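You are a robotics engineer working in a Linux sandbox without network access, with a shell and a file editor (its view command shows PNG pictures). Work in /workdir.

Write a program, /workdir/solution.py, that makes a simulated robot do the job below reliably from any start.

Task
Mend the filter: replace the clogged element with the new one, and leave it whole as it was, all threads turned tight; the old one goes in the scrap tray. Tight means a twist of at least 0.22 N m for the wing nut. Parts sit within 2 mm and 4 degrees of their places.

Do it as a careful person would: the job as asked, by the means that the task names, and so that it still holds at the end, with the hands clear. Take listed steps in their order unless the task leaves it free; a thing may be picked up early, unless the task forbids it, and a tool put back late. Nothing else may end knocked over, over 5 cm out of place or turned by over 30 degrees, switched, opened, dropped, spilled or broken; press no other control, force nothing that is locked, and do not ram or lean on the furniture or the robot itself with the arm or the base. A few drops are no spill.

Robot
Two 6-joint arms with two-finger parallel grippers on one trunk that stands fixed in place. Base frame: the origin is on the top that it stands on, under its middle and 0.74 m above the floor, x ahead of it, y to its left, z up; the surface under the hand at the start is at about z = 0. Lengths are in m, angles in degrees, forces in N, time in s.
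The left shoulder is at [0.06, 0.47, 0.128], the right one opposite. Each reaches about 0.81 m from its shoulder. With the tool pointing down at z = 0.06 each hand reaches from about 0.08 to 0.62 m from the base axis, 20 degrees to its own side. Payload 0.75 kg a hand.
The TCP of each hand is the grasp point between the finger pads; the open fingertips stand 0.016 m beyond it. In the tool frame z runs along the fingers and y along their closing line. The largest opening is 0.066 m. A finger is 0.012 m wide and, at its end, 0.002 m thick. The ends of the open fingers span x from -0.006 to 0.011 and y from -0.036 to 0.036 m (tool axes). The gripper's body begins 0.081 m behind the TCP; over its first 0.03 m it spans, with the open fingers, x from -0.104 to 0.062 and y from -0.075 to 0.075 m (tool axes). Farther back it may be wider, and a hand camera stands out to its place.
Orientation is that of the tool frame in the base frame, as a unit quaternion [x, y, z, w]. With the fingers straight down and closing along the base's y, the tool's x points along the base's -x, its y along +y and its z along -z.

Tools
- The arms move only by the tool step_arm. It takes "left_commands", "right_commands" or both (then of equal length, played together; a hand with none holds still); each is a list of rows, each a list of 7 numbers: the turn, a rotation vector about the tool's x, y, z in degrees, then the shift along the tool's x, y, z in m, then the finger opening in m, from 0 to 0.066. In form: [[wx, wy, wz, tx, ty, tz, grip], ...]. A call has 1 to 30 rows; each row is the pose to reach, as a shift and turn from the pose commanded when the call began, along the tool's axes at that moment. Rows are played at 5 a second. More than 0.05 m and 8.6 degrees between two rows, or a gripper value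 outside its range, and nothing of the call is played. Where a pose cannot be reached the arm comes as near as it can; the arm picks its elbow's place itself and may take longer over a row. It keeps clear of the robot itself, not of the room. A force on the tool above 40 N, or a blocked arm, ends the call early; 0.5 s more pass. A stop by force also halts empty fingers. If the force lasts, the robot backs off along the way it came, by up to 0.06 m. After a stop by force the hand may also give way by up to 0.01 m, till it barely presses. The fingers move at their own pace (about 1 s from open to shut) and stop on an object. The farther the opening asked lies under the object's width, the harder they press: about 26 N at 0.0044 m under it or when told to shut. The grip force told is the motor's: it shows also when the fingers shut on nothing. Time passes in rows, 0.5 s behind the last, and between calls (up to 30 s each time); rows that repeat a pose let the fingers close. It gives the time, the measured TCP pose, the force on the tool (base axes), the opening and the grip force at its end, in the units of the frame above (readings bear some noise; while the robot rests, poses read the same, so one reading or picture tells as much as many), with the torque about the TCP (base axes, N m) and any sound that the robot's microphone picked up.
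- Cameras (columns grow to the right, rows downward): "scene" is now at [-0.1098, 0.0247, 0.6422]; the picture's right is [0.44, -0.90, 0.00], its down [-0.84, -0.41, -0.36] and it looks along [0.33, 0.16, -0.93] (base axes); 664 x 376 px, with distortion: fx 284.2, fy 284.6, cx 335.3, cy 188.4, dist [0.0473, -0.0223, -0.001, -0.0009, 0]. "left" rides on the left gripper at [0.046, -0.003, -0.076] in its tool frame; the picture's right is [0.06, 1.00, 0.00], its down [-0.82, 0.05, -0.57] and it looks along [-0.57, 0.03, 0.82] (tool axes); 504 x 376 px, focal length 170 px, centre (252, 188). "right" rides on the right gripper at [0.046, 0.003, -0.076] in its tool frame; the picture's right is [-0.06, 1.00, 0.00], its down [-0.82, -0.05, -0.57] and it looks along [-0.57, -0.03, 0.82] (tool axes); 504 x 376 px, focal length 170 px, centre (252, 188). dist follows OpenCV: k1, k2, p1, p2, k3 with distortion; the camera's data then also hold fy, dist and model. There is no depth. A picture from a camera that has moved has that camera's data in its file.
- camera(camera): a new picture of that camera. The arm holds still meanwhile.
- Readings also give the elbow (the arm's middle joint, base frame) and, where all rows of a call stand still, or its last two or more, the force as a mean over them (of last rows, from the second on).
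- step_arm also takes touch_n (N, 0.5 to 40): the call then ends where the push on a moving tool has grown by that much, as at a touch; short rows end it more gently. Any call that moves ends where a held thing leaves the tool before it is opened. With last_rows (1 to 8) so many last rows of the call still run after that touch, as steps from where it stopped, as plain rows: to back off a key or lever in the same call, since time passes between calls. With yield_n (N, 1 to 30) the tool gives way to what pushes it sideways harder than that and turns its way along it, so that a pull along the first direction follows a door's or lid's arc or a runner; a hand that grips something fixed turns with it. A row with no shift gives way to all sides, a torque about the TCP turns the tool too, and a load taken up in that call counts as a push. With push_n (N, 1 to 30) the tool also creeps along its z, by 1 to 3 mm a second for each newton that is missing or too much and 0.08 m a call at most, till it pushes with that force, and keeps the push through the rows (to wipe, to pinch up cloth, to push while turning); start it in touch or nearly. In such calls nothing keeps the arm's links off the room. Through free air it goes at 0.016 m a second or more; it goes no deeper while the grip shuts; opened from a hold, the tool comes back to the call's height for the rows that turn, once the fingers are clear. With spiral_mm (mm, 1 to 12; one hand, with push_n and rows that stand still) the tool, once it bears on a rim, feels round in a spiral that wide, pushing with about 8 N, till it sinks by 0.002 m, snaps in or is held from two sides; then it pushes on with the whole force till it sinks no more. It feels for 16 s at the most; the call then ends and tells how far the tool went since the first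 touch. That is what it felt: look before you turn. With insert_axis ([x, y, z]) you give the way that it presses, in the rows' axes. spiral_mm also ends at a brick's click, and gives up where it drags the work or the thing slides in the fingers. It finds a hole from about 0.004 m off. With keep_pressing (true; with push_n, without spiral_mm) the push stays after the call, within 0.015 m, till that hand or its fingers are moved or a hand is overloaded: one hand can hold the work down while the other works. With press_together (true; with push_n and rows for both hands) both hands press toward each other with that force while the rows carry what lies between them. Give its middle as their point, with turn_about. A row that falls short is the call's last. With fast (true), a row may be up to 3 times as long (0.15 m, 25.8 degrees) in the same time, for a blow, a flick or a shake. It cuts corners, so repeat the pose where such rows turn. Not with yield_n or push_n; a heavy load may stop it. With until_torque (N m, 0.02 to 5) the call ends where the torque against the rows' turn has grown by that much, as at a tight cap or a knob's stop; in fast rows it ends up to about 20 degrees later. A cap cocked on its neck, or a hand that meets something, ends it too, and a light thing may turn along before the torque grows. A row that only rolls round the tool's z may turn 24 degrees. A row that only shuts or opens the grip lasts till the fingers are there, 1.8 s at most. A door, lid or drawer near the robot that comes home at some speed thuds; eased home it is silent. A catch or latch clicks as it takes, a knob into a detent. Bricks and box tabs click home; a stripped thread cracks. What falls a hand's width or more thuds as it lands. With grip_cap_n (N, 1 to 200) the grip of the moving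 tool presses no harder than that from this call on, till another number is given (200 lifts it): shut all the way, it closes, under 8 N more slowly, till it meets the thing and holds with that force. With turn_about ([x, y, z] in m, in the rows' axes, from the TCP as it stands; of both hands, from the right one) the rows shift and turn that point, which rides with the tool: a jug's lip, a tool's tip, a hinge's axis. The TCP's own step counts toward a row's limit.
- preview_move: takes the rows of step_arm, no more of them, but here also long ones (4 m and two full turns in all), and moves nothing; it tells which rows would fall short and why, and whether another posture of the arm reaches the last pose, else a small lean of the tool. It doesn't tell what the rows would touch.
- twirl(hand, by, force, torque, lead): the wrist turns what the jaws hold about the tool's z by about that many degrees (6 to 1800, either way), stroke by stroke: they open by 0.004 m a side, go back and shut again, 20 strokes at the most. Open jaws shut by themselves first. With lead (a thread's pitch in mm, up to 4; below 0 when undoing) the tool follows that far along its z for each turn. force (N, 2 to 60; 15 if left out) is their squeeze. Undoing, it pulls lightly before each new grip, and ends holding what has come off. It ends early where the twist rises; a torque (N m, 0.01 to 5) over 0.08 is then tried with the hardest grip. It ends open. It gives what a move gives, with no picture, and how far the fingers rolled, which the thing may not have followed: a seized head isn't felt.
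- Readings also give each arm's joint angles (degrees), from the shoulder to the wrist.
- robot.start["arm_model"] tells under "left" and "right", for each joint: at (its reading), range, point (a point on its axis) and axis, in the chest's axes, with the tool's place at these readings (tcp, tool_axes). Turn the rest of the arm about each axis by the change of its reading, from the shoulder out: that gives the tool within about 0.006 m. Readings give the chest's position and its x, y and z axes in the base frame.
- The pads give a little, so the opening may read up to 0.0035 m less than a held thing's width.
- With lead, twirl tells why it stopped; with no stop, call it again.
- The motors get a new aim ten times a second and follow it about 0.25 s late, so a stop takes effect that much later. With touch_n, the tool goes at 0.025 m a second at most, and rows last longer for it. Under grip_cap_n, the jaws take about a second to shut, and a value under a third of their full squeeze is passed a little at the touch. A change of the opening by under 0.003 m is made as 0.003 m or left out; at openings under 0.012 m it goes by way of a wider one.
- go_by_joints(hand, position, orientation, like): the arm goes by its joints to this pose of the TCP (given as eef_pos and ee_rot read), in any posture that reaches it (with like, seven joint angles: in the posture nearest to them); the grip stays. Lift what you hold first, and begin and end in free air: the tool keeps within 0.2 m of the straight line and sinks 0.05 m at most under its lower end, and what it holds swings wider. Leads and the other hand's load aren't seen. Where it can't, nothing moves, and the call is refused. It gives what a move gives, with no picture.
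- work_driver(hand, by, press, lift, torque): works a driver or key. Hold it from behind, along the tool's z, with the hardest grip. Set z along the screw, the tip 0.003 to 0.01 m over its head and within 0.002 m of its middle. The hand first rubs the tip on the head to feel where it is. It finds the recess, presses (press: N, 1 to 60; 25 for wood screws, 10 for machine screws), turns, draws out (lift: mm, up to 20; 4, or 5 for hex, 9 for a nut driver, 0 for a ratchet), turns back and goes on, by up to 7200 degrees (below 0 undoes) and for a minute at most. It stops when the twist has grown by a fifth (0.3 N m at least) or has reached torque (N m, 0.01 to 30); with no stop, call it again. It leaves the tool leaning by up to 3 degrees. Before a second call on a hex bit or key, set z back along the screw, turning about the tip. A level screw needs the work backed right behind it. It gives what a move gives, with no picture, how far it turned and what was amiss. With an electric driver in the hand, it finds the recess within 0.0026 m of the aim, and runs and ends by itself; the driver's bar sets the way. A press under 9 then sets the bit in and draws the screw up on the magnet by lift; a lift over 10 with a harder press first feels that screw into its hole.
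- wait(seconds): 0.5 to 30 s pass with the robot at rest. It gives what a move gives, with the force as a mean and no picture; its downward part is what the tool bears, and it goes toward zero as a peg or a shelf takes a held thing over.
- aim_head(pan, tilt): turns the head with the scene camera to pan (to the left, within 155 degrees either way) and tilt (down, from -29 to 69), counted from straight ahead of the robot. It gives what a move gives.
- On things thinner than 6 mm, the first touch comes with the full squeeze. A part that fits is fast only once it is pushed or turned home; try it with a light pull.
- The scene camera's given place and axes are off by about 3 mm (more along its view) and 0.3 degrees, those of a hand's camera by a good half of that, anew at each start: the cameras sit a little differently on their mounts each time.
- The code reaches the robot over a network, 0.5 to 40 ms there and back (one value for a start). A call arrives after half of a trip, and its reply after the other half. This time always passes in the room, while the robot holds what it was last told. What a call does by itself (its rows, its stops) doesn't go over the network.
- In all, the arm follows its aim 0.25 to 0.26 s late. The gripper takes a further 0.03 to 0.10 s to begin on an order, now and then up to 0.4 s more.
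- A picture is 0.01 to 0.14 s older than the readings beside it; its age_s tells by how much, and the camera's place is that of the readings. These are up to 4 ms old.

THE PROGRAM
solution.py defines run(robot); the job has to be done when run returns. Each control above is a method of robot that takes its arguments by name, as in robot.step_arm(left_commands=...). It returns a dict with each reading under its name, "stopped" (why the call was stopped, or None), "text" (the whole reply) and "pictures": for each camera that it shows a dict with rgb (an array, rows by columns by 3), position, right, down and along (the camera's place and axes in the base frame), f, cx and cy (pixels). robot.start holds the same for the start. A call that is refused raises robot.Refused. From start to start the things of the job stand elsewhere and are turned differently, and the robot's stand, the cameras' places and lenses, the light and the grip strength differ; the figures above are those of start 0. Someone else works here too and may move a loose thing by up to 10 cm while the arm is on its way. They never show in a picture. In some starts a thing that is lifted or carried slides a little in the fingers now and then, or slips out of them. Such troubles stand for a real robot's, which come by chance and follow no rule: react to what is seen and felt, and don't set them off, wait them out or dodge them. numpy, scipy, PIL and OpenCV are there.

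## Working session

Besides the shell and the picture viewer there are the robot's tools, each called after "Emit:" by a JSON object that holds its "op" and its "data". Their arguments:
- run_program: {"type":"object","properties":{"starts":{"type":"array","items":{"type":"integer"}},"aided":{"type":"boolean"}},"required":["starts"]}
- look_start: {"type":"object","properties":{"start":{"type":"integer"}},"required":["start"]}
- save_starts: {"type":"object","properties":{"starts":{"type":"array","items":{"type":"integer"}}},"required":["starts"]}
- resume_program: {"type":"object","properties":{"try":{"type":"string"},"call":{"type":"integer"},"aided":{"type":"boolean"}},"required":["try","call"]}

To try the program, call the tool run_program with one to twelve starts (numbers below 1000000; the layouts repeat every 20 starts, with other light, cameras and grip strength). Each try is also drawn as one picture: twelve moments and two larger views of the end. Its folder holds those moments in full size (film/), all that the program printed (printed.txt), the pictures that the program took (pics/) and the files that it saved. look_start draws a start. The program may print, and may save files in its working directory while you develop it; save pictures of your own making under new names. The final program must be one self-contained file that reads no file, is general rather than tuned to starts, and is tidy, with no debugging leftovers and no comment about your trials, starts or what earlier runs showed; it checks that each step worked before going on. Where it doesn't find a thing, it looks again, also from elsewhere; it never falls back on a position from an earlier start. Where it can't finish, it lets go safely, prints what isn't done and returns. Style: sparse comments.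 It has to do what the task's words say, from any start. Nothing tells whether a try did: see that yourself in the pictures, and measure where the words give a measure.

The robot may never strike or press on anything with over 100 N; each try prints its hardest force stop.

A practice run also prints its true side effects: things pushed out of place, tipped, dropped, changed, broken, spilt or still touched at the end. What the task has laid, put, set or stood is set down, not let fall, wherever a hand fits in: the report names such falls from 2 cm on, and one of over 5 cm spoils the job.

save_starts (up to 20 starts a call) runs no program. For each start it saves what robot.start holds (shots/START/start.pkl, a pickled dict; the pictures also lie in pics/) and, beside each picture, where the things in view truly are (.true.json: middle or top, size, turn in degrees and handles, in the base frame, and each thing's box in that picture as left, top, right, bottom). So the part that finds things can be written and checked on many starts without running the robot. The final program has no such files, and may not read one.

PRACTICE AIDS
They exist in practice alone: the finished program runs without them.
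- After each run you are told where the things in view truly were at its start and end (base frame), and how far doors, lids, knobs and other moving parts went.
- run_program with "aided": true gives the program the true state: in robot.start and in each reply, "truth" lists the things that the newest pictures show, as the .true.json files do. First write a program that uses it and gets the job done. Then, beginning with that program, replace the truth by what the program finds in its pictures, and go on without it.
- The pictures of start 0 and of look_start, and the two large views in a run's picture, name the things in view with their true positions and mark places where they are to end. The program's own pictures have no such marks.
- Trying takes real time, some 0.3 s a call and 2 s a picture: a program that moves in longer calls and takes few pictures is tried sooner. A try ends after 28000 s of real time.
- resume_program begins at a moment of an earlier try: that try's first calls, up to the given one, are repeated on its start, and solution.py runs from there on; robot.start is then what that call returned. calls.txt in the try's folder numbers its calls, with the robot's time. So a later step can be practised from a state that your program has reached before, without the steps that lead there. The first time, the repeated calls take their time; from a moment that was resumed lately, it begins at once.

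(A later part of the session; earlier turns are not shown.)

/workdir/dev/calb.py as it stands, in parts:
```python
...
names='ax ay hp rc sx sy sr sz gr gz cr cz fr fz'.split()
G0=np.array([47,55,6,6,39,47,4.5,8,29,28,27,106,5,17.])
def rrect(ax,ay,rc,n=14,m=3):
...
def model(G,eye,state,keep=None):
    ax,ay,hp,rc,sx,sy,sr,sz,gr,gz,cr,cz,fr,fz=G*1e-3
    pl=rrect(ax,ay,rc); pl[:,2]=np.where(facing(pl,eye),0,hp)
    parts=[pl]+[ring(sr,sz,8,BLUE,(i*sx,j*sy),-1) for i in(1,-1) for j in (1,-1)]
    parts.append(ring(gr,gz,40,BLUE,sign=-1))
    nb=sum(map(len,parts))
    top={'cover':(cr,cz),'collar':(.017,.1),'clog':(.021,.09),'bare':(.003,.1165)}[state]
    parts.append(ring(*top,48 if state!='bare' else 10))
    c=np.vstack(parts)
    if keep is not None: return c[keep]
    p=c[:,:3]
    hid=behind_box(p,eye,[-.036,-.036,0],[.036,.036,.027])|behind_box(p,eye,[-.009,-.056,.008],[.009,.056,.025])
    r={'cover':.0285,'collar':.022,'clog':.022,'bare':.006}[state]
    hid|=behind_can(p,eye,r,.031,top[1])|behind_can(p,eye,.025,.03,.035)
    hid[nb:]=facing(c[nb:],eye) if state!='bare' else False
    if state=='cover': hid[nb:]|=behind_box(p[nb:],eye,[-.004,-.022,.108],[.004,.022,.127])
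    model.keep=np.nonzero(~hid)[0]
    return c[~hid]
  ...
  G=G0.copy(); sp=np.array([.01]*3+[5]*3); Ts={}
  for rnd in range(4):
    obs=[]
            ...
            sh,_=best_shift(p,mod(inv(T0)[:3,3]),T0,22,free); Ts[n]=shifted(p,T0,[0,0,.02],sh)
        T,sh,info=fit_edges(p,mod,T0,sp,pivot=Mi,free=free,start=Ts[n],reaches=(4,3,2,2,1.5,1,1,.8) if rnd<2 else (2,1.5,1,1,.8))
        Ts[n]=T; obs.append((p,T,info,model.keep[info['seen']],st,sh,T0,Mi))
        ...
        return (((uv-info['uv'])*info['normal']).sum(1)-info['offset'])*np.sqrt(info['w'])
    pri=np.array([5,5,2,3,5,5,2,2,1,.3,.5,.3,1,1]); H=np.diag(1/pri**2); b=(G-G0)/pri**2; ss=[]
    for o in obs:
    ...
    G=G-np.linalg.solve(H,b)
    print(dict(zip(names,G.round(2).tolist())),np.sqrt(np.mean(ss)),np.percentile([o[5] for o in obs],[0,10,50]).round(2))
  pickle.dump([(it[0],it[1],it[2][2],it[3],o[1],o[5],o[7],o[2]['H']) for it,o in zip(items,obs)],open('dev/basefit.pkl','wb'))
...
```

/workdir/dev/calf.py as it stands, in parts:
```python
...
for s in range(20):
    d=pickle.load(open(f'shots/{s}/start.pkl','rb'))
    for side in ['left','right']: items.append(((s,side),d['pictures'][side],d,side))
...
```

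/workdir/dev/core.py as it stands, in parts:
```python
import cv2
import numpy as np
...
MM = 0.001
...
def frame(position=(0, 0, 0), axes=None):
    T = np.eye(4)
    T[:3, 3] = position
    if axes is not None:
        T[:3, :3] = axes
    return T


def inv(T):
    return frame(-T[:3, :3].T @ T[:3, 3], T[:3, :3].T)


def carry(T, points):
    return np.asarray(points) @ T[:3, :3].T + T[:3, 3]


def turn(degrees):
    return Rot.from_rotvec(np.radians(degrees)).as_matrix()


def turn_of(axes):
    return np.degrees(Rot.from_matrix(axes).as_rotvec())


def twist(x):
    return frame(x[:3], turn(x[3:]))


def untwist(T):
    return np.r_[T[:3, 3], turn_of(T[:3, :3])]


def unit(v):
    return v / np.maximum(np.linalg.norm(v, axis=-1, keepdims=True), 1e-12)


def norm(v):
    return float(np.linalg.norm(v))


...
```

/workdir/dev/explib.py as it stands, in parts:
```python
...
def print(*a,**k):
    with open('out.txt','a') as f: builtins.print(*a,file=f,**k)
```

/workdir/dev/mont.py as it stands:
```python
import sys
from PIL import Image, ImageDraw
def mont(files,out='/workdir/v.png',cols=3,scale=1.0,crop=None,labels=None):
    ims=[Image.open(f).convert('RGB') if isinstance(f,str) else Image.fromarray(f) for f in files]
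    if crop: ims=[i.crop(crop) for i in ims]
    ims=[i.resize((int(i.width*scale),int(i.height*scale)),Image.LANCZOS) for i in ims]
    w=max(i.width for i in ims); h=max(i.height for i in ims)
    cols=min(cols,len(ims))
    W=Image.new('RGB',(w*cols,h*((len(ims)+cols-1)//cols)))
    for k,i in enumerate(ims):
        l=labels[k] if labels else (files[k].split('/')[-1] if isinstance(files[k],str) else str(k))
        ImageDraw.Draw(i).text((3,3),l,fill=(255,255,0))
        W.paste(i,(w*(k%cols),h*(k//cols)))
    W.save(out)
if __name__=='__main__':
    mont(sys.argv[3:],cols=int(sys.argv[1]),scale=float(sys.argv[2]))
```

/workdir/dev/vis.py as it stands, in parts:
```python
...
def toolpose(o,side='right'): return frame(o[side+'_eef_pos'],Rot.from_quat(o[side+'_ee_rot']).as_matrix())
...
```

View /workdir/v.png

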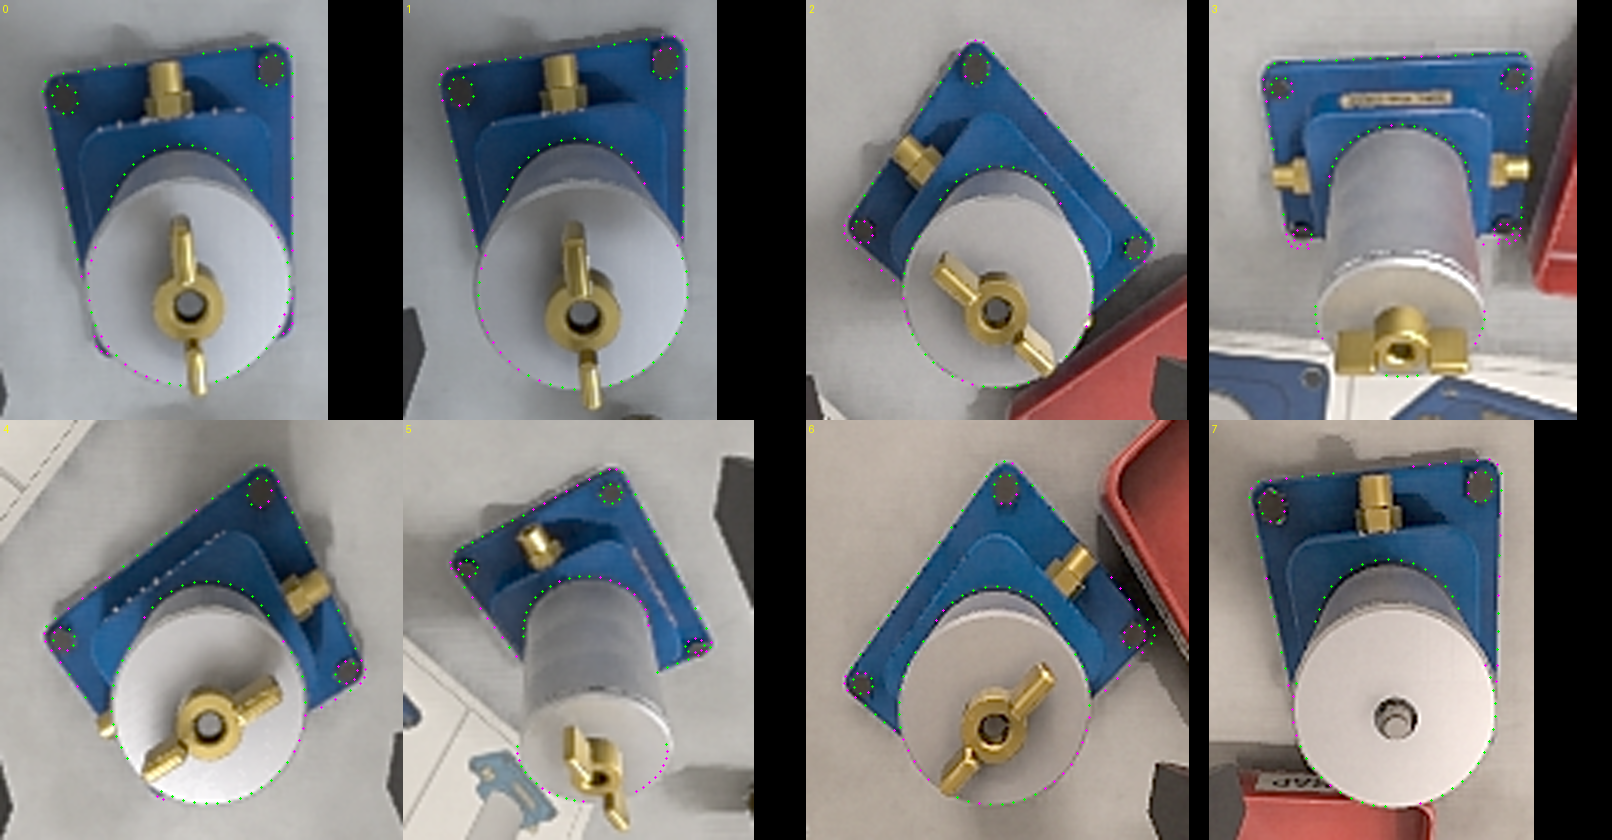

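```bash
cd /workdir; sed -i 's/for rnd in range(4):/for rnd in range(16):/; s/reaches=(4,3,2,2,1.5,1,1,.8) if rnd<2 else (2,1.5,1,1,.8))/reaches=(4,3,3,2,2) if rnd<9 else (2,1.5,1.2,1.2))/; s/pri=np.array(\[5,5,2,3,5,5,2,2,1,.3,.5,.3,1,1\])/pri=3*np.array([5,5,2,3,5,5,2,2,1,.3,.5,.05,1,1])/; s/^    print(dict(zip/    if rnd%3==0: print(dict(zip/' dev/calb.py; time ./py dev/calb.py
```

```text
{'ax': 46.9, 'ay': 55.86, 'hp': 5.52, 'rc': 6.27, 'sx': 38.66, 'sy': 47.82, 'sr': 4.65, 'sz': 7.29, 'gr': 29.61, 'gz': 26.88, 'cr': 27.43, 'cz': 106.01, 'fr': 5.0, 'fz': 17.0} 0.40751480499383635 [0.44 0.69 0.77]
{'ax': 46.97, 'ay': 56.8, 'hp': 5.42, 'rc': 6.27, 'sx': 38.58, 'sy': 48.73, 'sr': 4.81, 'sz': 6.56, 'gr': 29.0, 'gz': 28.0, 'cr': 28.1, 'cz': 105.87, 'fr': 5.0, 'fz': 17.0} 0.35140612158373175 [0.61 0.77 0.88]
{'ax': 46.95, 'ay': 56.86, 'hp': 5.64, 'rc': 6.21, 'sx': 38.58, 'sy': 48.81, 'sr': 4.81, 'sz': 6.58, 'gr': 29.95, 'gz': 26.76, 'cr': 28.16, 'cz': 105.93, 'fr': 5.0, 'fz': 17.0} 0.4013413549987712 [0.59 0.67 0.8 ]
{'ax': 46.99, 'ay': 56.89, 'hp': 5.53, 'rc': 6.25, 'sx': 38.59, 'sy': 48.84, 'sr': 4.81, 'sz': 6.59, 'gr': 29.0, 'gz': 28.0, 'cr': 28.2, 'cz': 105.94, 'fr': 5.0, 'fz': 17.0} 0.24862465029792707 [0.64 0.75 0.87]
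{'ax': 46.97, 'ay': 56.86, 'hp': 5.63, 'rc': 6.25, 'sx': 38.6, 'sy': 48.83, 'sr': 4.81, 'sz': 6.76, 'gr': 29.79, 'gz': 26.87, 'cr': 28.24, 'cz': 105.93, 'fr': 5.0, 'fz': 17.0} 0.2561388817154353 [0.58 0.65 0.78]
{'ax': 47.02, 'ay': 56.9, 'hp': 5.45, 'rc': 6.27, 'sx': 38.62, 'sy': 48.86, 'sr': 4.81, 'sz': 6.77, 'gr': 29.0, 'gz': 28.0, 'cr': 28.27, 'cz': 105.93, 'fr': 5.0, 'fz': 17.0} 0.24676795740942895 [0.62 0.78 0.86]
real	0m31.187s
user	0m30.405s
sys	0m1.147s
```

View /workdir/v.png

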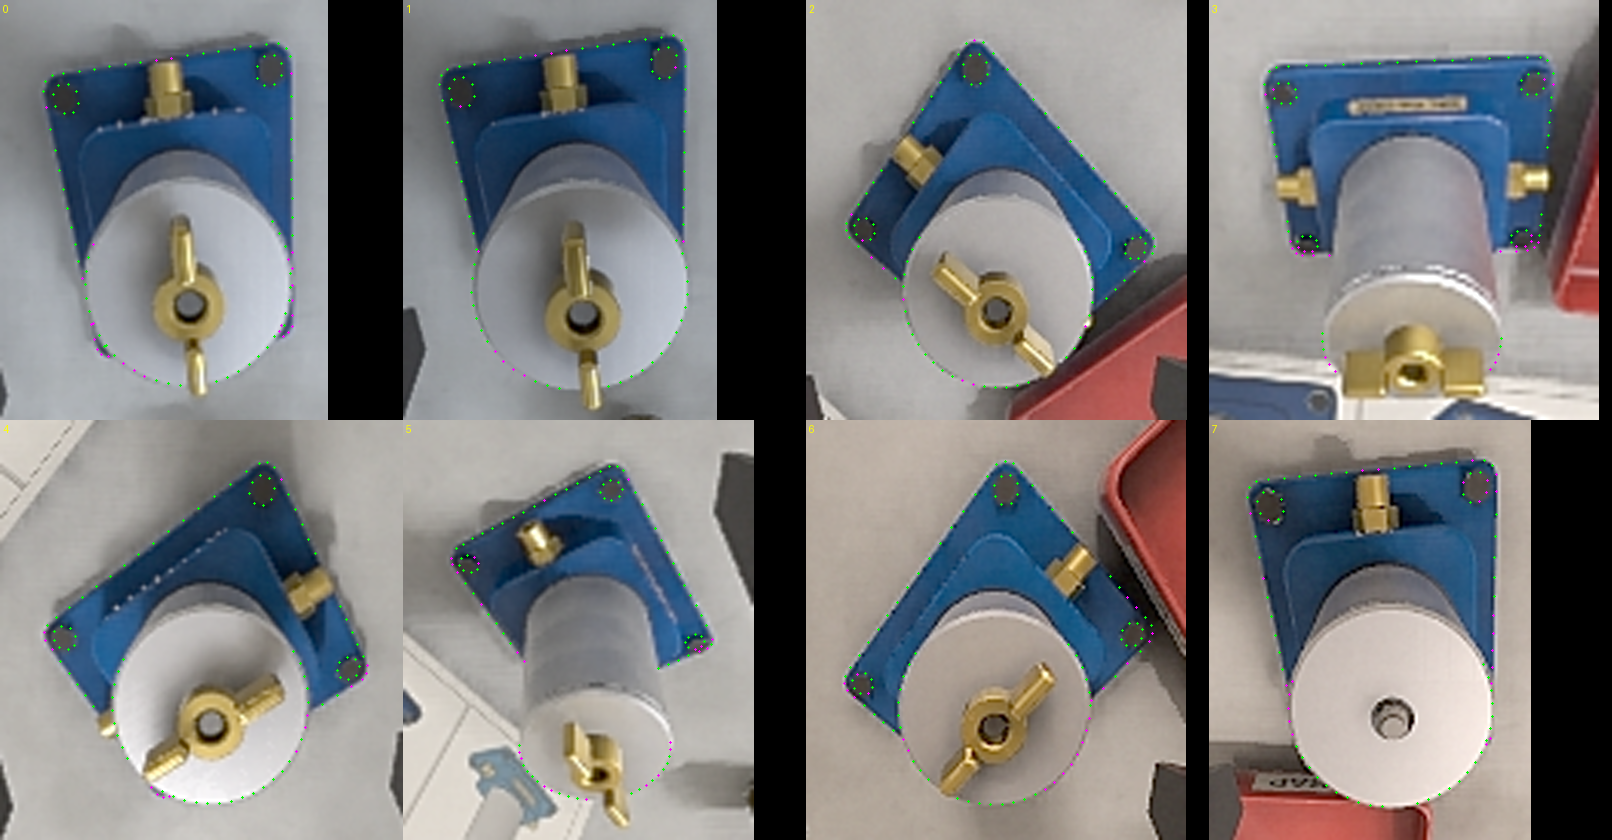

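```bash
cd /workdir; sed -i 's/\[.036,.036,.027\]/[.036,.036,.024]/; s/G0=np.array(\[47,55,6,6,39,47,4.5,8,29,28,27,106,5,17.\])/G0=np.array([46,56,5,6,38,48,4.7,6.5,29.5,27,27.8,106,5,17.])/; s/range(16)/range(13)/' dev/calb.py; ./py dev/calb.py | tail -2; cat > /tmp/b.py <<'EOF'
from vis import *
D=pickle.load(open('dev/basefit.pkl','rb'))
for s,c,o,st,T,sh,Mi,H in D:
    true=frame([*c,0])@inv(T)@Mi; read=toolpose(o)
    sd=np.sqrt(np.diag(np.linalg.inv(H)))
    print(s,st[:4],'q',np.array(o['right_joint angles'])[[0,1,3,4,5,6]].round(0),'z%3d'%(read[2,3]*1000),'dp',((true-read)[:3,3]*1000).round(1),'dr',turn_of(true[:3,:3]@read[:3,:3].T).round(1),'%.2f'%sh,'sd%.1f'%sd[3:5].max())
EOF
./py /tmp/b.py | sed 's/\. / /g; s/  */ /g'
```

```text
{'ax': 47.76, 'ay': 57.82, 'hp': 4.41, 'rc': 6.44, 'sx': 39.17, 'sy': 49.56, 'sr': 4.89, 'sz': 6.02, 'gr': 30.7, 'gz': 25.26, 'cr': 28.75, 'cz': 105.97, 'fr': 5.0, 'fz': 17.0} 0.24338475434775908 [0.71 0.83 0.88]
{'ax': 47.8, 'ay': 57.85, 'hp': 4.41, 'rc': 6.43, 'sx': 39.21, 'sy': 49.6, 'sr': 4.9, 'sz': 6.17, 'gr': 30.73, 'gz': 25.34, 'cr': 28.82, 'cz': 105.97, 'fr': 5.0, 'fz': 17.0} 0.24120317033674732 [0.72 0.82 0.88]
0 cove q [ 58 25 52 -1 104 -32.] z243 dp [-0.1 -4.2 9 ] dr [ 0.1 1.2 -2.5] 0.90 sd0.3
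0 cove q [ 58 24 65 -1 92 -32.] z178 dp [-0.1 -4.4 8.4] dr [ 0.3 1.2 -2.8] 0.83 sd0.3
0 cove q [ 58 24 65 -1 92 -91.] z178 dp [ 0.8 -2.7 7.3] dr [ 0 0.8 -3 ] 0.95 sd0.2
0 cove q [58 24 66 -1 92 13.] z178 dp [-1.3 -2.4 5.7] dr [-0.1 1.4 -2.9] 0.93 sd0.2
0 cove q [58 24 66 -1 92 58.] z179 dp [-1.7 -1.8 5.8] dr [ 0.1 1.4 -2.9] 0.84 sd0.2
0 cove q [ 58 24 66 -1 92 118.] z179 dp [-0.1 1.4 7.7] dr [-0.3 1.3 -3 ] 0.86 sd0.3
0 cove q [ 58 24 65 -1 92 -31.] z180 dp [-0.4 -4.5 8.2] dr [ 0.4 1.2 -3 ] 0.85 sd0.3
0 cove q [ 58 24 72 -1 84 -31.] z145 dp [-1.5 -4.3 5.8] dr [ 0.4 0.7 -3.1] 0.93 sd0.3
0 cove q [58 24 72 -1 84 58.] z144 dp [-1.4 -1.7 4.5] dr [ 0.2 1.4 -2.9] 0.86 sd0.2
0 cove q [ 55 -2 100 -1 82 -5.] z184 dp [ -3.3 -10.4 7.1] dr [ 0.8 1.2 -2.7] 0.84 sd0.6
0 cove q [ 55 -0 108 -1 73 -5.] z140 dp [-4.7 -9.6 4.4] dr [ 0.6 0.6 -2.9] 0.84 sd0.6
0 cove q [72 12 82 -1 86 72.] z184 dp [-8.4 -1.2 6.5] dr [-0.3 0.6 -3.2] 0.85 sd0.7
0 cove q [ 64 52 15 -1 114 118.] z183 dp [-1.5 7.8 6.5] dr [-1.5 0.9 -2.6] 0.88 sd0.7
0 cove q [ 61 -10 113 -4 53 8.] z184 dp [-6 -9.2 4.9] dr [ 1.2 1.4 -2.9] 0.88 sd0.5
0 cove q [ 56 25 58 -1 98 -129.] z213 dp [ 0.1 -1.6 8.2] dr [ 0.1 0.3 -2.9] 0.89 sd0.3
0 cove q [ 56 25 58 -1 98 -129.] z213 dp [ 0.5 -1.8 8.8] dr [ 0 0.5 -2.9] 0.89 sd0.4
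1 cove q [ 49 22 56 0 103 -40.] z248 dp [0.4 0.1 6 ] dr [-1.1 -1.2 -0.1] 0.91 sd0.3
1 cove q [ 49 22 69 0 91 -40.] z183 dp [ 0.2 -1 4.9] dr [-0.9 -1.5 0 ] 0.89 sd0.2
1 cove q [ 49 22 69 -0 90 -100.] z183 dp [1.1 0.9 5 ] dr [-1.2 -1.8 -0.2] 0.95 sd0.3
1 cove q [49 22 69 -0 91 4.] z184 dp [-0.3 0.8 3.5] dr [-1.2 -1.2 -0 ] 0.96 sd0.2
1 cove q [49 22 69 -0 91 49.] z184 dp [-0.9 1.7 3.9] dr [-1 -1.2 -0.2] 0.88 sd0.2
1 cove q [ 49 21 69 -0 91 109.] z184 dp [0.5 3.9 5.4] dr [-1 -1.2 -0.1] 0.90 sd0.3
1 cove q [ 49 21 69 0 91 -40.] z185 dp [ 0.4 -0.7 5.1] dr [-0.9 -1.4 -0.1] 0.91 sd0.2
1 cove q [ 49 21 75 0 83 -40.] z151 dp [ 0.1 -0.7 4 ] dr [-0.8 -1.5 -0.1] 0.90 sd0.3
1 cove q [49 21 76 0 83 49.] z149 dp [-1 1.8 2.7] dr [-0.9 -1.2 0.3] 0.89 sd0.2
1 cove q [ 43 -3 101 0 82 -17.] z188 dp [-1.1 -6.8 5.8] dr [-0.9 -1.3 0.4] 0.88 sd0.5
1 cove q [ 43 -2 108 0 73 -17.] z145 dp [-0.9 -7.1 3.6] dr [-0.8 -1.1 0.7] 0.84 sd0.6
1 cove q [63 7 89 -0 85 62.] z188 dp [-5.5 3.4 4.1] dr [-1.1 -1.7 0 ] 0.80 sd0.8
1 cove q [ 57 46 25 -0 109 116.] z188 dp [-2.5 3.9 6.6] dr [ 0.6 -1.7 -0.4] 0.81 sd1.2
1 cove q [ 51 -11 113 -1 53 1.] z188 dp [-3.2 -3.1 5.1] dr [-0.6 -1 0.4] 0.87 sd0.6
1 cove q [ 47 24 58 0 98 -132.] z219 dp [-0.4 2.2 5.8] dr [-1.3 -2.5 -0.4] 0.87 sd0.3
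1 cove q [ 47 24 58 0 98 -132.] z220 dp [-0.4 2.1 5.6] dr [-1.3 -2.4 -0.3] 0.90 sd0.3
7 cove q [ 50 6 79 -0 96 -39.] z248 dp [ 3.9 -1.1 8.3] dr [-2.1 -2.6 1 ] 0.86 sd0.3
7 cove q [ 50 6 89 -0 84 -39.] z193 dp [ 3.4 -1.2 8 ] dr [-1.9 -2.6 1.5] 0.86 sd0.2
7 cove q [ 50 6 89 -1 84 -99.] z191 dp [ 4.8 -0.3 7.9] dr [-2 -2.8 1.4] 0.90 sd0.2
7 cove q [50 6 89 -0 84 5.] z190 dp [3.7 0.6 6.8] dr [-2.2 -2.3 1.5] 0.84 sd0.2
7 cove q [50 6 89 -0 85 50.] z190 dp [2.8 0.6 6.5] dr [-2 -2.4 1.4] 0.85 sd0.2
7 cove q [ 50 6 89 -0 84 110.] z190 dp [3.7 1.8 6.3] dr [-1.8 -2.6 1.4] 0.90 sd0.2
7 cove q [ 50 6 89 -0 84 -39.] z189 dp [ 3.9 -1.2 7.9] dr [-1.9 -2.6 1.5] 0.84 sd0.2
7 cove q [ 50 7 95 -0 77 -39.] z153 dp [ 3.4 -2.8 8.4] dr [-1 -2.6 1.6] 0.83 sd0.3
7 cove q [50 7 96 -0 77 50.] z151 dp [2.1 1.1 4.4] dr [-1.8 -2.5 2 ] 0.85 sd0.2
7 cove q [ 42 -16 114 -0 82 -18.] z190 dp [ 1.4 -10.1 6.6] dr [-1.7 -2.6 1.8] 0.85 sd0.6
7 cove q [ 42 -15 122 -0 72 -18.] z143 dp [ 2.1 -8.6 5.2] dr [-2 -2.3 2.5] 0.84 sd0.6
7 cove q [ 66 -6 104 -1 82 67.] z186 dp [-1.6 2.2 8.2] dr [-1.1 -3 1.6] 0.85 sd0.7
7 cove q [ 58 23 66 -0 92 118.] z187 dp [1.1 7.5 7.8] dr [-1.3 -3.1 1.1] 0.87 sd1.1
7 cove q [ 53 -25 125 -2 55 3.] z189 dp [-1.5 -4.1 6.6] dr [-1.4 -3 2 ] 0.88 sd0.6
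7 cove q [ 48 8 81 -0 91 -131.] z219 dp [3.5 0.7 8 ] dr [-2.2 -3.4 1 ] 0.90 sd0.3
7 cove q [ 48 8 81 -1 91 -131.] z219 dp [4 1.1 7.9] dr [-2.4 -3.2 1.1] 0.97 sd0.4
4 cove q [50 6 78 -0 96 1.] z252 dp [-1.1 -5.3 9.1] dr [ 1.2 2.7 -0.3] 0.81 sd0.3
4 cove q [50 6 84 -0 90 0.] z222 dp [-1.6 -5.2 8.3] dr [ 1.4 2.6 -0.4] 0.86 sd0.3
4 cove q [50 6 89 -0 84 0.] z193 dp [-1.7 -4.4 7.4] dr [ 1.2 2.7 -0.6] 0.92 sd0.3
4 cove q [50 6 92 -0 81 0.] z174 dp [-1.8 -4.1 6.1] dr [ 1 2.6 -0.8] 0.94 sd0.2
4 cove q [50 7 90 -0 84 50.] z180 dp [-2.5 -3.7 6.4] dr [ 1.3 2.7 -0.6] 0.89 sd0.2
4 cove q [50 7 90 -0 84 95.] z183 dp [-1.6 -2.8 7.3] dr [ 1.4 2.8 -0.6] 0.91 sd0.2
4 cove q [ 50 7 90 -0 84 -39.] z184 dp [-1.2 -5.9 8.3] dr [ 1.5 2.6 -0.7] 0.85 sd0.3
4 cove q [ 34 -12 115 0 77 -56.] z163 dp [-2.6 -4.4 8.9] dr [ 0.4 2.1 -1.3] 0.88 sd1.0
4 cove q [ 50 7 93 -0 81 -40.] z168 dp [-1.4 -6.3 8.3] dr [ 1.7 2.5 -0.7] 0.89 sd0.3
4 coll q [ 50 7 93 -0 81 -40.] z168 dp [-0.7 -6 6.7] dr [ 1.6 2.6 -0.9] 0.91 sd0.3
4 coll q [ 50 8 97 -0 74 -40.] z138 dp [-0.5 -5.3 5.4] dr [ 1.4 2.7 -1 ] 0.93 sd0.3
4 coll q [ 42 -23 144 30 24 -42.] z119 dp [-1.9 -9.9 2.2] dr [ 2.5 1.7 -1.3] 0.77 sd0.5
4 clog q [ 50 8 96 0 77 -40.] z148 dp [-0.3 -5.4 5.3] dr [ 1.2 2.8 -0.8] 0.89 sd0.3
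4 bare q [ 51 7 92 -0 80 -39.] z167 dp [-0.1 -6.2 7 ] dr [ 1.6 2.9 -0.8] 0.89 sd0.2
4 bare q [ 51 7 97 -0 75 -39.] z145 dp [-1.2 -4.6 6.5] dr [ 1 2.5 -1.1] 0.89 sd0.2
4 bare q [51 8 97 -0 74 51.] z142 dp [-5.1 -3.2 6.7] dr [ 1.2 1.6 -1.2] 0.79 sd0.3
4 bare q [ 46 -20 133 11 38 -20.] z140 dp [-2.5 -9.2 4.5] dr [ 1.9 2.2 -1.2] 0.81 sd0.4
4 bare q [ 69 -13 129 -32 47 68.] z129 dp [ -3.8 -10.6 0.8] dr [ 0.6 2.3 -1.8] 0.72 sd0.4
```

```bash
cd /workdir; sed -i 's/pri=3\*np.array(\[5,5,2,3,5,5,2,2,1,.3,.5,.05,1,1\])/pri=3*np.array([5,5,2,3,5,5,2,2,1,.3,.003,.05,1,1])/' dev/calb.py; ./py dev/calb.py | tail -1; cat > dev/kin.py <<'EOF'
from vis import *
class Kin:
    def __init__(s,start,side):
        m=start['arm_model'][side]; k=[0,1,3,4,5,6]
        s.at=np.array(m['at'])[k]; s.pt=np.array(m['point'])[k]+start['chest position']; s.ax=unit(np.array(m['axis'])[k])
        s.T=frame(np.array(m['tcp'])+start['chest position'],Rot.from_matrix(np.array(m['tool_axes']).T).as_matrix())
    def fk(s,q):
        T=np.eye(4); J=[]
        for a,p,d in zip(s.ax,s.pt,q-s.at):
            J.append((T[:3,:3]@a,carry(T,p))); R=turn(a*d); T=T@frame(p-R@p,R)
        T=T@s.T
        return T,np.array([np.r_[np.radians(np.cross(a,T[:3,3]-p)),a] for a,p in J]).T,J
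def qof(o,side='right'): return np.array(o[side+'_joint angles'])[[0,1,3,4,5,6]]
EOF
cat > /tmp/b.py <<'EOF'
from kin import *
D=pickle.load(open('dev/basefit.pkl','rb'))
for S in [0,1,7,4]:
    K=Kin(pickle.load(open(f'shots/{S}/start.pkl','rb')),'right')
    A=[];b=[];W=[];fe=[]
    for s,c,o,st,T,sh,Mi,H in D:
        if s!=S: continue
        true=frame([*c,0])@inv(T)@Mi; read=toolpose(o); F,J,_=K.fk(qof(o)); fe.append(norm((F-read)[:3,3]))
        e=np.r_[(true-read)[:3,3]*1000,turn_of(true[:3,:3]@read[:3,:3].T)]
        J=J*np.array([1000]*3+[1]*3)[:,None]
        d=np.array([*c,.05])-read[:3,3]
        Sk=np.array([[0,-d[2],d[1]],[d[2],0,-d[0]],[-d[1],d[0],0]])
        L=np.eye(6); L[:3,3:]=-Sk*1000*np.pi/180; L[3:]*=1.5
        A.append(L@np.hstack([J,np.eye(6)[:,:3],np.vstack([read[:3,:3],np.zeros((3,3))])])); b.append(L@e)
    A=np.vstack(A); b=np.concatenate(b)
    for name,pr in [('joints',[3]*6+[.01]*6),('+base',[3]*6+[5]*3+[.01]*3),('+tool',[3]*6+[5]*3+[2]*3)]:
        x=np.linalg.solve(A.T@A/.25+np.diag(1/np.array(pr)**2),A.T@b/.25); r=(b-A@x).reshape(-1,6)
        print(S,name,x.round(1),'res sd',r.std(0).round(2))
    print('  fk err',max(fe),'z res',r[:,2].round(1))
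EOF
./py /tmp/b.py | sed 's/  */ /g'
```

```text
{'ax': 46.68, 'ay': 56.44, 'hp': 5.53, 'rc': 6.15, 'sx': 38.33, 'sy': 48.44, 'sr': 4.79, 'sz': 6.91, 'gr': 29.95, 'gz': 26.11, 'cr': 27.8, 'cz': 106.0, 'fr': 5.0, 'fz': 17.0} 0.2432428320848835 [0.62 0.83 0.89]
0 joints [-0.3 -0.8 0.9 0.8 -0. 2.6 0. -0. 0. 0. 0. -0. ] res sd [1.05 1.37 1.39 0.46 0.73 0.2 ]
0 +base [-0.1 0.3 1.7 0.8 -1.4 2.8 0.5 -2.6 13.8 0. 0. -0. ] res sd [0.95 1.14 1.13 0.45 0.74 0.21]
0 +tool [-0.1 0.4 1.2 0.9 -1. 2.9 1.4 -2.7 9.6 1.1 0.3 -2.1] res sd [0.75 0.82 1.18 0.45 0.74 0.2 ]
 fk err 0.000795658688177553 z res [-0.7 1.1 -0.1 -1.8 -1.6 0.3 0.8 -0.6 -2. 1.6 -0.4 -0. 2.4 0.9 -0.1 0.3]
1 joints [ 0.8 -0.3 0.5 -1.7 -0.6 0.9 -0. -0. 0. 0. 0. -0. ] res sd [0.73 1.21 1.17 0.69 0.94 0.22]
1 +base [ 0.8 0.7 0.9 -1.7 -1.8 0.8 -2.2 -1.7 9.9 0. 0. -0. ] res sd [0.67 1.04 0.88 0.69 0.94 0.22]
1 +tool [ 0.8 0.7 0.5 -1.7 -1.3 0.9 -1.5 -1.9 6.3 0.9 0.3 -1.6] res sd [0.61 0.77 0.88 0.69 0.94 0.22]
 fk err 0.0008922246058344808 z res [-0.8 -0. 0.1 -1.2 -0.8 1.2 0.2 0.3 -1. 1.7 0.5 -0.9 1.6 -0. -0.2 -0.4]
7 joints [ 1.5 -0. -0.4 -3.5 -0.1 0.2 -0. -0. 0. 0. 0. -0. ] res sd [1.1 1.44 1.05 0.44 0.75 0.18]
7 +base [ 1.1 0.6 0.7 -3.5 -1.5 -0. -2.7 1.1 9.5 0. 0. -0. ] res sd [0.86 1.29 1.05 0.44 0.76 0.18]
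7 +tool [ 1.2 0.6 0.2 -3.4 -1. 0. -1.8 0.7 4.9 1. 0.3 -2.2] res sd [0.75 0.99 1.04 0.44 0.76 0.18]
 fk err 0.0007699368934151788 z res [-1.4 0.4 0.1 -0.2 -0.9 0.1 0.4 1.9 -1.8 1. -0.5 0.4 2.2 -0.1 -0.7 -0.7]
4 joints [-1.4 -0.5 0.2 2.5 0.9 -0.7 -0. -0. 0. 0. -0. -0. ] res sd [0.86 0.79 0.7 0.69 0.5 0.28]
4 +base [-0.5 0.2 0.2 2.5 0.5 -0. 3.4 -4.4 4.7 0. 0. -0. ] res sd [0.68 0.63 0.62 0.68 0.49 0.36]
4 +tool [-0.8 0.4 -0.6 2.5 1. -0.3 1.6 -4.2 -1.1 0.5 0.1 -3.5] res sd [0.5 0.5 0.63 0.69 0.45 0.31]
 fk err 0.0006590392552850738 z res [ 0.3 -0.3 -0.2 -1. -1.1 -0.5 0.7 -0.3 1.1 0.1 0.2 0.2 0. 0.1 0.3 0.3 1. -1.1]
```

```bash
cd /workdir; cat > /tmp/b.py <<'EOF'
from kin import *
D=pickle.load(open('dev/basefit.pkl','rb'))
SS=[0,1,7,4]; A=[];b=[];tag=[]
for s,c,o,st,T,sh,Mi,H in D:
    if sh<.78: continue
    K=Kin(pickle.load(open(f'shots/{s}/start.pkl','rb')),'right')
    true=frame([*c,0])@inv(T)@Mi; read=toolpose(o); F,J,ax=K.fk(qof(o))
    e=np.r_[(true-read)[:3,3]*1000,turn_of(true[:3,:3]@read[:3,:3].T)]
    J=J*np.array([1000]*3+[1]*3)[:,None]
    d=np.array([*c,.07])-read[:3,3]
    Sk=np.array([[0,-d[2],d[1]],[d[2],0,-d[0]],[-d[1],d[0],0]])
    L=np.eye(6); L[:3,3:]=-Sk*1000*np.pi/180; L[3:]*=1.2
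    per=np.zeros((6,24)); per[:,6*SS.index(s):][:,:6]=J
    com=carry(F,[0,0,-.11]); grav=np.array([np.dot(a,np.cross(com-p,-UP)) for a,p in ax])
    z=np.zeros(3)
    glob=np.column_stack([np.r_[-inv(T)[:3,3]*10,z],np.eye(6)[:,2],np.vstack([read[:3,:3],np.zeros((3,3))]),J[:,1:5]*grav[1:5]*10,np.vstack([np.zeros((3,3)),read[:3,:3]])[:,:2]])
    A.append(L@np.hstack([per,glob])); b.append(L@e); tag.append(s)
A=np.vstack(A); b=np.concatenate(b)
for name,pr in [('scale',[3,.01,.01,.01,.01]+[.001]*6),('+z',[3,3,.01,.01,.01]+[.001]*6),('+tool',[3,.01,2,2,2]+[.001]*6),('+grav',[3,.01,2,2,.01,1,1,1,1,.001,.001]),('all',[3,1,2,2,1,1,1,1,1,1,1])]:
    pr=np.array([3]*24+pr)
    x=np.linalg.solve(A.T@A/.25+np.diag(1/pr**2),A.T@b/.25); r=(b-A@x).reshape(-1,6)
    print(name,x[24:].round(2),'res sd',r.std(0).round(2))
print(x[:24].reshape(4,6).round(1))
EOF
./py /tmp/b.py | sed 's/  */ /g'
```

```text
scale [-1.51 0. -0. 0. -0. 0. -0. 0. -0. -0. -0. ] res sd [0.48 0.45 1.12 0.48 0.62 0.22]
+z [-1.44 1.13 -0. 0. 0. 0. -0. 0. -0. -0. -0. ] res sd [0.49 0.47 1.1 0.48 0.63 0.22]
+tool [-1.58 0. -0.15 0.1 -0.28 0. -0. -0. -0. -0. -0. ] res sd [0.46 0.45 1.12 0.48 0.63 0.21]
+grav [-1.66 0. -0.23 0.09 -0. 0.09 0.22 0. -0.26 -0. 0. ] res sd [0.46 0.45 1.06 0.49 0.63 0.21]
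all [-1.65 -0.03 -0.47 -0.06 -0.11 0.11 0.29 -0.11 -0.37 -0.07 0.12] res sd [0.47 0.45 1.08 0.47 0.57 0.22]
[[-0.3 -0.7 -0.2 0.8 -0.1 2.7]
 [ 0.8 -0. -0.7 -1.7 -0.6 0.8]
 [ 1.5 -0. -0.9 -3.5 -0.6 0.1]
 [-1.4 -0.3 -0.6 2.5 0.5 -0.9]]
```

```bash
cd /workdir; sed -i 's/pri=3\*np.array(\[5,5,2,3,5,5,2,2,1,.3,.003,.05,1,1\])/pri=3*np.array([5,5,2,3,.003,.003,2,2,1,1,1,1,1,1])/; s/G0=np.array(\[46,56,5,6,38,48,/G0=np.array([46,56,5,6,37.85,47.85,/' dev/calb.py; ./py dev/calb.py | tail -1; ./py /tmp/b.py | sed 's/  */ /g' | head -3
cat > dev/arm.py <<'EOF'


OPEN = 0.066
JOINTS = [0, 1, 3, 4, 5, 6]


def pointing_down(position, yaw):
    return frame(position, turn([0, 0, yaw]) @ np.diag([-1.0, 1.0, -1.0]))


def moved(T, shift):
    return frame(shift) @ T


def gap(a, b):
    """The shift and turn, in base axes, from pose a to pose b."""
    return np.r_[b[:3, 3] - a[:3, 3], turn_of(b[:3, :3] @ a[:3, :3].T)]


class Arm:
    """One arm. Poses are true ones: the joints' zero errors and their friction are allowed for."""

    def __init__(self, robot, side):
        self.robot, self.side = robot, side
        start = robot.start
        model = start["arm_model"][side]
        chest = frame(start["chest position"], np.array(start["chest axes"]).T)
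        self.home_angles = np.array(model["at"])[JOINTS]
        self.limits = np.array(model["range"])[JOINTS]
        self.pivots = carry(chest, np.array(model["point"])[JOINTS])
        self.axes = unit(np.array(model["axis"])[JOINTS] @ chest[:3, :3].T)
        self.home_pose = chest @ frame(model["tcp"], Rot.from_matrix(np.array(model["tool_axes"]).T).as_matrix())
        self.shoulder = self.pivots[1]
        self.errors = np.zeros(6)
        self.lag = np.array([[-0.4, -1.0, -0.4, -0.3, -0.3, -0.3], [0.4, 0.3, 0.3, 0.3, 0.3, 0.3]])
        self.grip = OPEN
        self.read(start)
        self.command = self.read_pose

    def read(self, reply):
        side = self.side
        self.reply = reply
        self.read_pose = frame(reply[side + "_eef_pos"], Rot.from_quat(reply[side + "_ee_rot"]).as_matrix())
        self.angles = self.solve(self.read_pose, np.array(reply[side + "_joint angles"])[JOINTS])[0]
        self.opening = reply[side + "_gripper_width"]
        self.force = np.array(reply.get(side + "_mean force", reply[side + "_ft_force"]))
        self.torque = np.array(reply[side + "_ft_torque"])

    @property
    def pose(self):
        return self.forward(self.angles + self.errors)[0]

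    def forward(self, angles):
        T, axes, pivots = np.eye(4), [], []
        for R, axis, pivot in zip(turn(self.axes * (angles - self.home_angles)[:, None]), self.axes, self.pivots):
            axes.append(T[:3, :3] @ axis)
            pivots.append(carry(T, pivot))
            T = T @ frame(pivot - R @ pivot, R)
        T = T @ self.home_pose
        return T, np.hstack([np.radians(np.cross(axes, T[:3, 3] - pivots)), axes]).T

    def solve(self, pose, angles):
        scale = np.array([300, 300, 300, 1, 1, 1])
        for _ in range(25):
            T, J = self.forward(angles)
            miss, J = gap(T, pose) * scale, J * scale[:, None]
            if norm(miss) < 0.005:
                return angles, True
            step = np.linalg.solve(J.T @ J + 0.002 * np.eye(6), J.T @ miss)
            angles = angles + step * min(1, 30 / np.abs(step).max())
        return angles, False

    def posture(self, pose):
        """The joint readings, elbow up and wrist unflipped, at which the tool truly has this pose; None if there are none."""
        out = pose[:2, 3] - self.shoulder[:2]
        seed = np.array([np.degrees(np.arctan2(out[1], out[0])) * self.axes[0, 2], 10, 90, 0, 80, 0])
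        seed[5] = gap(self.forward(seed)[0], pose)[3:] @ self.forward(seed)[1][3:, 5]
        angles, found = self.solve(pose, seed)
        angles = angles - self.errors
        angles[5] = (angles[5] + 180) % 360 - 180
        fits = np.all((angles > self.limits[:, 0] + 3) & (angles < self.limits[:, 1] - 3))
        return angles if found and fits and angles[2] > 24 and abs(angles[3]) < 80 and angles[4] > 12 else None

    def jump(self, pose):
        """Goes to a pose through free air, which also makes the commanded pose known."""
        angles = self.posture(pose)
        pose = self.forward(angles)[0]
        self.read(self.robot.go_by_joints(hand=self.side, position=pose[:3, 3].tolist(),
                                          orientation=Rot.from_matrix(pose[:3, :3]).as_quat().tolist(),
                                          like=np.insert(angles, 2, 0).tolist()))
        self.command = pose

    def play(self, poses, **options):
        """Commands these poses one after another. Returns why the arm stopped early, if it did."""
        for first in range(0, len(poses), 30):
            part = poses[first:first + 30]
            rows = [np.r_[x[3:], x[:3], self.grip].tolist() for x in (untwist(inv(self.command) @ T) for T in part)]
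            before = self.command
            self.read(self.robot.step_arm(**{self.side + "_commands": rows}, **options))
            self.command = part[-1]
            if self.reply["stopped"]:
                way = [before] + part
                fine = [a @ twist(untwist(inv(a) @ b) * t) for a, b in zip(way, way[1:]) for t in np.linspace(0, 1, 21)]
                self.command = min(fine, key=lambda T: norm(gap(T, self.read_pose) * [1000, 1000, 1000, 1, 1, 1]))
                return self.reply["stopped"]
        return None

    def follow(self, way, hold=2, free=True, **options):
        """Goes along a list of joint readings, each joint's command leading it by its friction."""
        way = np.array([self.angles, *way])
        ahead = np.clip(np.diff(way, axis=0) / 0.02, -1, 1)
        aims = way[1:] + self.lag.mean(0) + ahead * (self.lag[1] - self.lag[0]) / 2
        poses = [self.forward(aim)[0] for aim in aims]
        stopped = self.play(poses + poses[-1:] * hold, **options)
        if free and not stopped:
            went = (self.angles - way[max(0, len(way) - 4)]) * ahead[-1]
            for joint in np.nonzero((np.abs(ahead[-1]) == 1) & (went > 0.12))[0]:
                side = int(ahead[-1, joint] > 0)
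                self.lag[side, joint] += 0.7 * np.clip(aims[-1, joint] - self.angles[joint] - self.lag[side, joint], -0.5, 0.5)
        return stopped

    def glide(self, pose, step=0.025, **options):
        """Goes straight to a pose, starting and ending softly."""
        start, end = self.pose, self.posture(pose)
        spin = end[5] - self.angles[5]
        start = start @ twist([0, 0, 0, 0, 0, spin])
        miss = gap(start, pose)
        count = int(np.ceil(1.5 * max(norm(miss[:3]) / step, (abs(spin) + norm(miss[3:]) + abs(end[0] - self.angles[0])) / 7, 1)))
        way, angles = [], self.angles + self.errors
        for t in np.arange(1, count + 1) / count:
            t = t * t * (3 - 2 * t) if count > 3 else t
            T = frame(start[:3, 3] + t * miss[:3], turn(t * miss[3:]) @ start[:3, :3]) @ twist([0, 0, 0, 0, 0, (t - 1) * spin])
            angles = self.solve(T, angles)[0]
            way.append(angles - self.errors)
        return self.follow(way, **options)

    def settle(self, pose, point=(0, 0, 0), within=0.4 * MM, tries=5):
        """Nudges as few joints as it takes to bring a point of the tool to its place, and the tool near its turn."""
        scale = np.array([1 / within, 1 / within, 0.4 / within, 0.5e-3 / within, 0.5e-3 / within, 0.25e-3 / within])
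        for _ in range(tries):
            T, J = self.forward(self.angles + self.errors)
            J[:3] += np.radians(np.cross(J[3:].T, T[:3, :3] @ point)).T
            miss = gap(T @ frame(point), pose @ frame(point)) * scale
            if norm(miss[:2]) < 1 and np.abs(miss[2:]).max() < 1:
                break
            best = (np.inf, None)
            for used in itertools.product((0, 1), repeat=6):
                A = J * scale[:, None] * used
                step = np.linalg.solve(A.T @ A + 0.1 * np.eye(6), A.T @ miss)
                best = min(best, (norm(A @ step - miss) ** 2 + 0.12 * sum(used), step), key=lambda item: item[0])
            if self.follow([self.angles + best[1]], hold=2):
                break
        return _
EOF
sed -i 's/^import cv2$/import itertools\n\nimport cv2/' dev/core.py
cat > dev/devtail.py <<'EOF'


import builtins, pickle
np.set_printoptions(precision=2, suppress=True, linewidth=200)
LOG=[]
def print(*a,**k):
    with open('out.txt','a') as f: builtins.print(*a,file=f,**k)
class Spy:
    def __init__(s,r): s._r=r; s.start=r.start; s.Refused=r.Refused; LOG.append(('start',r.start))
    def __getattr__(s,n):
        def f(**k):
            o=getattr(s._r,n)(**k); o['args']=k; LOG.append((n,o)); return o
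        return f
def truth(o,name):
    for t in o.get('truth',[]):
        if t['name']==name and 'centre' in t: return t
def run(robot):
    try: main(Spy(robot))
    finally: pickle.dump(LOG,open('log.pkl','wb'))
EOF
cat > dev/e6.py <<'EOF'
def main(robot):
    A=Arm(robot,'right'); B=Arm(robot,'left')
    c=np.array(truth(robot.start,'wing nut')['centre'])[:2]
    B.jump(pointing_down([.28,.42,.3],0)); print(B.reply['clock'],gap(B.pose,B.command)*[1000,1000,1000,1,1,1])
    A.jump(pointing_down([.28,-.45,.3],0)); print(A.reply['clock'],gap(A.pose,A.command)*[1000,1000,1000,1,1,1])
    def e(T,tag=''): print(tag,A.reply['clock'],(gap(T,A.pose)*[1000,1000,1000,1,1,1]).round(1),A.force)
    rng=np.random.default_rng(0)
    for dx,dy,z,yaw in [(0,0,.22,90),(0,0,.16,90),(0,0,.22,90),(0,-.14,.22,60),(0,-.14,.05,60),(0,-.14,.2,60),(0,0,.2,90),(0,0,.16,90)]:
        T=pointing_down([c[0]+dx,c[1]+dy,z],yaw); A.glide(T); e(T,'glide'); n=A.settle(T); e(T,'  settle%d'%n)
    print(A.lag)
    for i in range(6):
        T=moved(T,np.r_[rng.normal(size=2)*.0012,0]); n=A.settle(T); e(T,'  settle%d'%n)
    A.read(robot.wait(seconds=3)); e(T,'wait')
    print(A.lag)
    A.jump(A.pose); e(T,'jump')
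    for tilt in [0.01,.1,.3,1]:
        try: A.play([A.command@twist([.0005,0,0,tilt,0,20])]); print('ok',tilt)
        except robot.Refused as x: print(tilt,x)
EOF
cat dev/core.py dev/arm.py dev/devtail.py dev/e6.py > solution.py
```

```text
{'ax': 46.14, 'ay': 55.78, 'hp': 5.44, 'rc': 6.14, 'sx': 37.85, 'sy': 47.85, 'sr': 4.71, 'sz': 6.62, 'gr': 29.7, 'gz': 24.98, 'cr': 27.93, 'cz': 102.7, 'fr': 5.0, 'fz': 17.0} 0.2428124732075068 [0.61 0.82 0.9 ]
scale [-0.49 -0. 0. 0. 0. 0. 0. 0. -0. -0. 0. ] res sd [0.4 0.51 0.83 0.57 0.43 0.21]
+z [-0.71 -3.84 0. 0. -0. 0. -0. -0. -0. -0. -0. ] res sd [0.36 0.43 0.85 0.57 0.43 0.2 ]
+tool [-0.5 -0. 0.16 0.09 1.28 0. 0. 0. 0. -0. -0. ] res sd [0.4 0.48 0.83 0.57 0.43 0.2 ]
```

Emit:
{"op": "run_program", "data": {"starts": [1], "aided": true}}

```text
start 1: the program ran to its end; ended at 111 s after 83 calls; force stops 0; side effects: none; picture: runs/008_start1/film.png
truly, at the start (base frame, m): new element middle [0.196, -0.11, 0.028], turned 138.0 degrees; filter cover middle [0.36, -0.12, 0.067], turned -90.0 degrees; wing nut middle [0.36, -0.12, 0.116], turned -90.0 degrees; scrap tray top [0.363, 0.004, 0.004], turned 82.0 degrees; scrap tray middle [0.363, 0.004, 0.015], turned 82.0 degrees; filter leaflet middle [0.588, -0.115, 0.133], turned -100.0 degrees; gauging probe middle [0.27, 0.37, 0.066], turned -90.0 degrees
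truly, at the end (base frame, m): new element middle [0.196, -0.11, 0.028], turned 138.0 degrees; filter cover middle [0.36, -0.12, 0.067], turned -90.0 degrees; wing nut middle [0.36, -0.12, 0.116], turned -90.0 degrees; scrap tray top [0.363, 0.004, 0.004], turned 82.0 degrees; scrap tray middle [0.363, 0.004, 0.015], turned 82.0 degrees; gauging probe middle [0.27, 0.37, 0.066], turned -90.0 degrees; filter leaflet middle [0.588, -0.115, 0.133], turned -100.0 degrees; probe slide middle [0.409, 0.432, 0.079], slid to 0.0 (shut 0.0, open 0.042); swing arm middle [0.423, 0.447, 0.08], turned to 80.0 degrees (shut 0.0, open 80.0); probe leaflet middle [0.619, 0.54, 0.133], turned -90.0 degrees; copper test workpiece middle [0.36, 0.73, 0.008], turned -90.0 degrees
truly, parts that move: probe slide slides from 0 (shut) to 42 (open) mm: 0 at the start, 0 to 0 on the way, 0 at the end; swing arm turns from 0 (shut) to 80 (open) degrees: 80 at the start, 80 to 80 on the way, 80 at the end
```

```bash
cd /workdir; sed 's/  */ /g' $(./last)/out.txt
```

```text
2.2 [-1.5 1.6 2.7 -0.11 -0.92 0.23]
3.8 [-1.9 -1. 2.9 -0. -0.92 -0.11]
glide 11.2 [-1.8 -1. -9.5 -1.4 1.1 0.1] [-7.3 -8.99 -5.05]
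 settle4 16.9 [ 1.2 -0.1 -0.8 0.1 -0.1 -0.1] [8.86 9.66 3.52]
glide 18.7 [-0.5 -1.6 -5.5 -0.9 0.7 -0.2] [1.38 1.07 3.11]
 settle3 22.1 [ 0.1 -0.2 -0. 0. 0. -0.2] [-2.6 -3.58 -3.06]
glide 23.9 [ 0.3 -0.4 -0.7 -0.2 0.2 0. ] [-7.61 -9.29 -4.96]
 settle4 29.6 [ 0.7 -0.3 -0.2 -0.2 0. 0. ] [5.59 6.31 3.61]
glide 32.6 [-1.2 -0.7 1.7 0.2 -0.4 -0.1] [6.43 5.27 3.18]
 settle4 38.3 [-0.5 -0.3 0.5 0.1 -0.2 -0.1] [-3.18 -2.45 -1.55]
glide 41.5 [-0.1 1.1 1.6 0.1 -0.1 0. ] [1.44 1.45 2.99]
 settle4 47.2 [ 0.3 0.3 0.3 0.1 -0.2 -0.1] [-0.24 0.86 -1.54]
glide 50.0 [ 0.3 -1.1 -0.9 -0. -0.2 -0.3] [-0.56 -0.36 -4.6 ]
 settle3 53.5 [ 0.3 0. 0.2 0.1 -0.1 -0.1] [-1.85 -1.16 0.31]
glide 56.4 [-0.3 0.3 -1.4 0. 0.2 -0.2] [-7.09 -8.8 -4.39]
 settle4 62.1 [ 0.2 0.4 -0.3 -0.1 -0.1 0.1] [2.44 3.97 1.54]
glide 63.7 [-0.1 0.3 -1.7 -0.1 0.2 -0. ] [-0.66 0.03 2.35]
 settle4 69.5 [-0. 0.3 -1.3 -0. 0.2 0.1] [ 2.78 3.14 -0.71]
[[-0.33 -1.32 -0.93 -0.1 -0.17 -0.39]
 [ 0.28 -0.57 -0.06 0.06 0.1 0.2 ]]
 settle4 75.2 [-0.3 -0.1 -0.6 -0.3 -0. 0.3] [-4.61 -5.24 -3.3 ]
 settle4 81.0 [-0.2 -1. 0.1 -0.1 0.1 0.3] [-5.4 -5.2 -2.41]
 settle4 86.7 [ 0.8 -0.8 -0.1 -0. -0.2 0.4] [2.42 1.71 1.17]
 settle4 92.5 [-0.5 -0.4 -0. 0.2 -0. 0.4] [-6.24 -6.89 -2.91]
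 settle4 98.2 [ 0.4 -0.4 -0.1 -0.1 -0.1 0.4] [1.74 1.22 0.5 ]
 settle4 104.0 [-0.2 -0.7 0. -0.3 0.3 0.5] [-0.97 -1.34 -0.76]
wait 107.5 [-0.3 -0.6 0. -0.2 0.3 0.5] [-0.89 -1.4 -0.66]
[[-0.32 -1.32 -0.93 -0.1 0.15 -0.39]
 [ 0.21 -0.57 -0.06 0.1 -0.07 0.2 ]]
jump 108.3 [-0.4 -0.2 -3.8 -0.6 0.7 0.5] [-0.1 -0.7 2. ]
ok 0.01
ok 0.1
ok 0.3
ok 1
```

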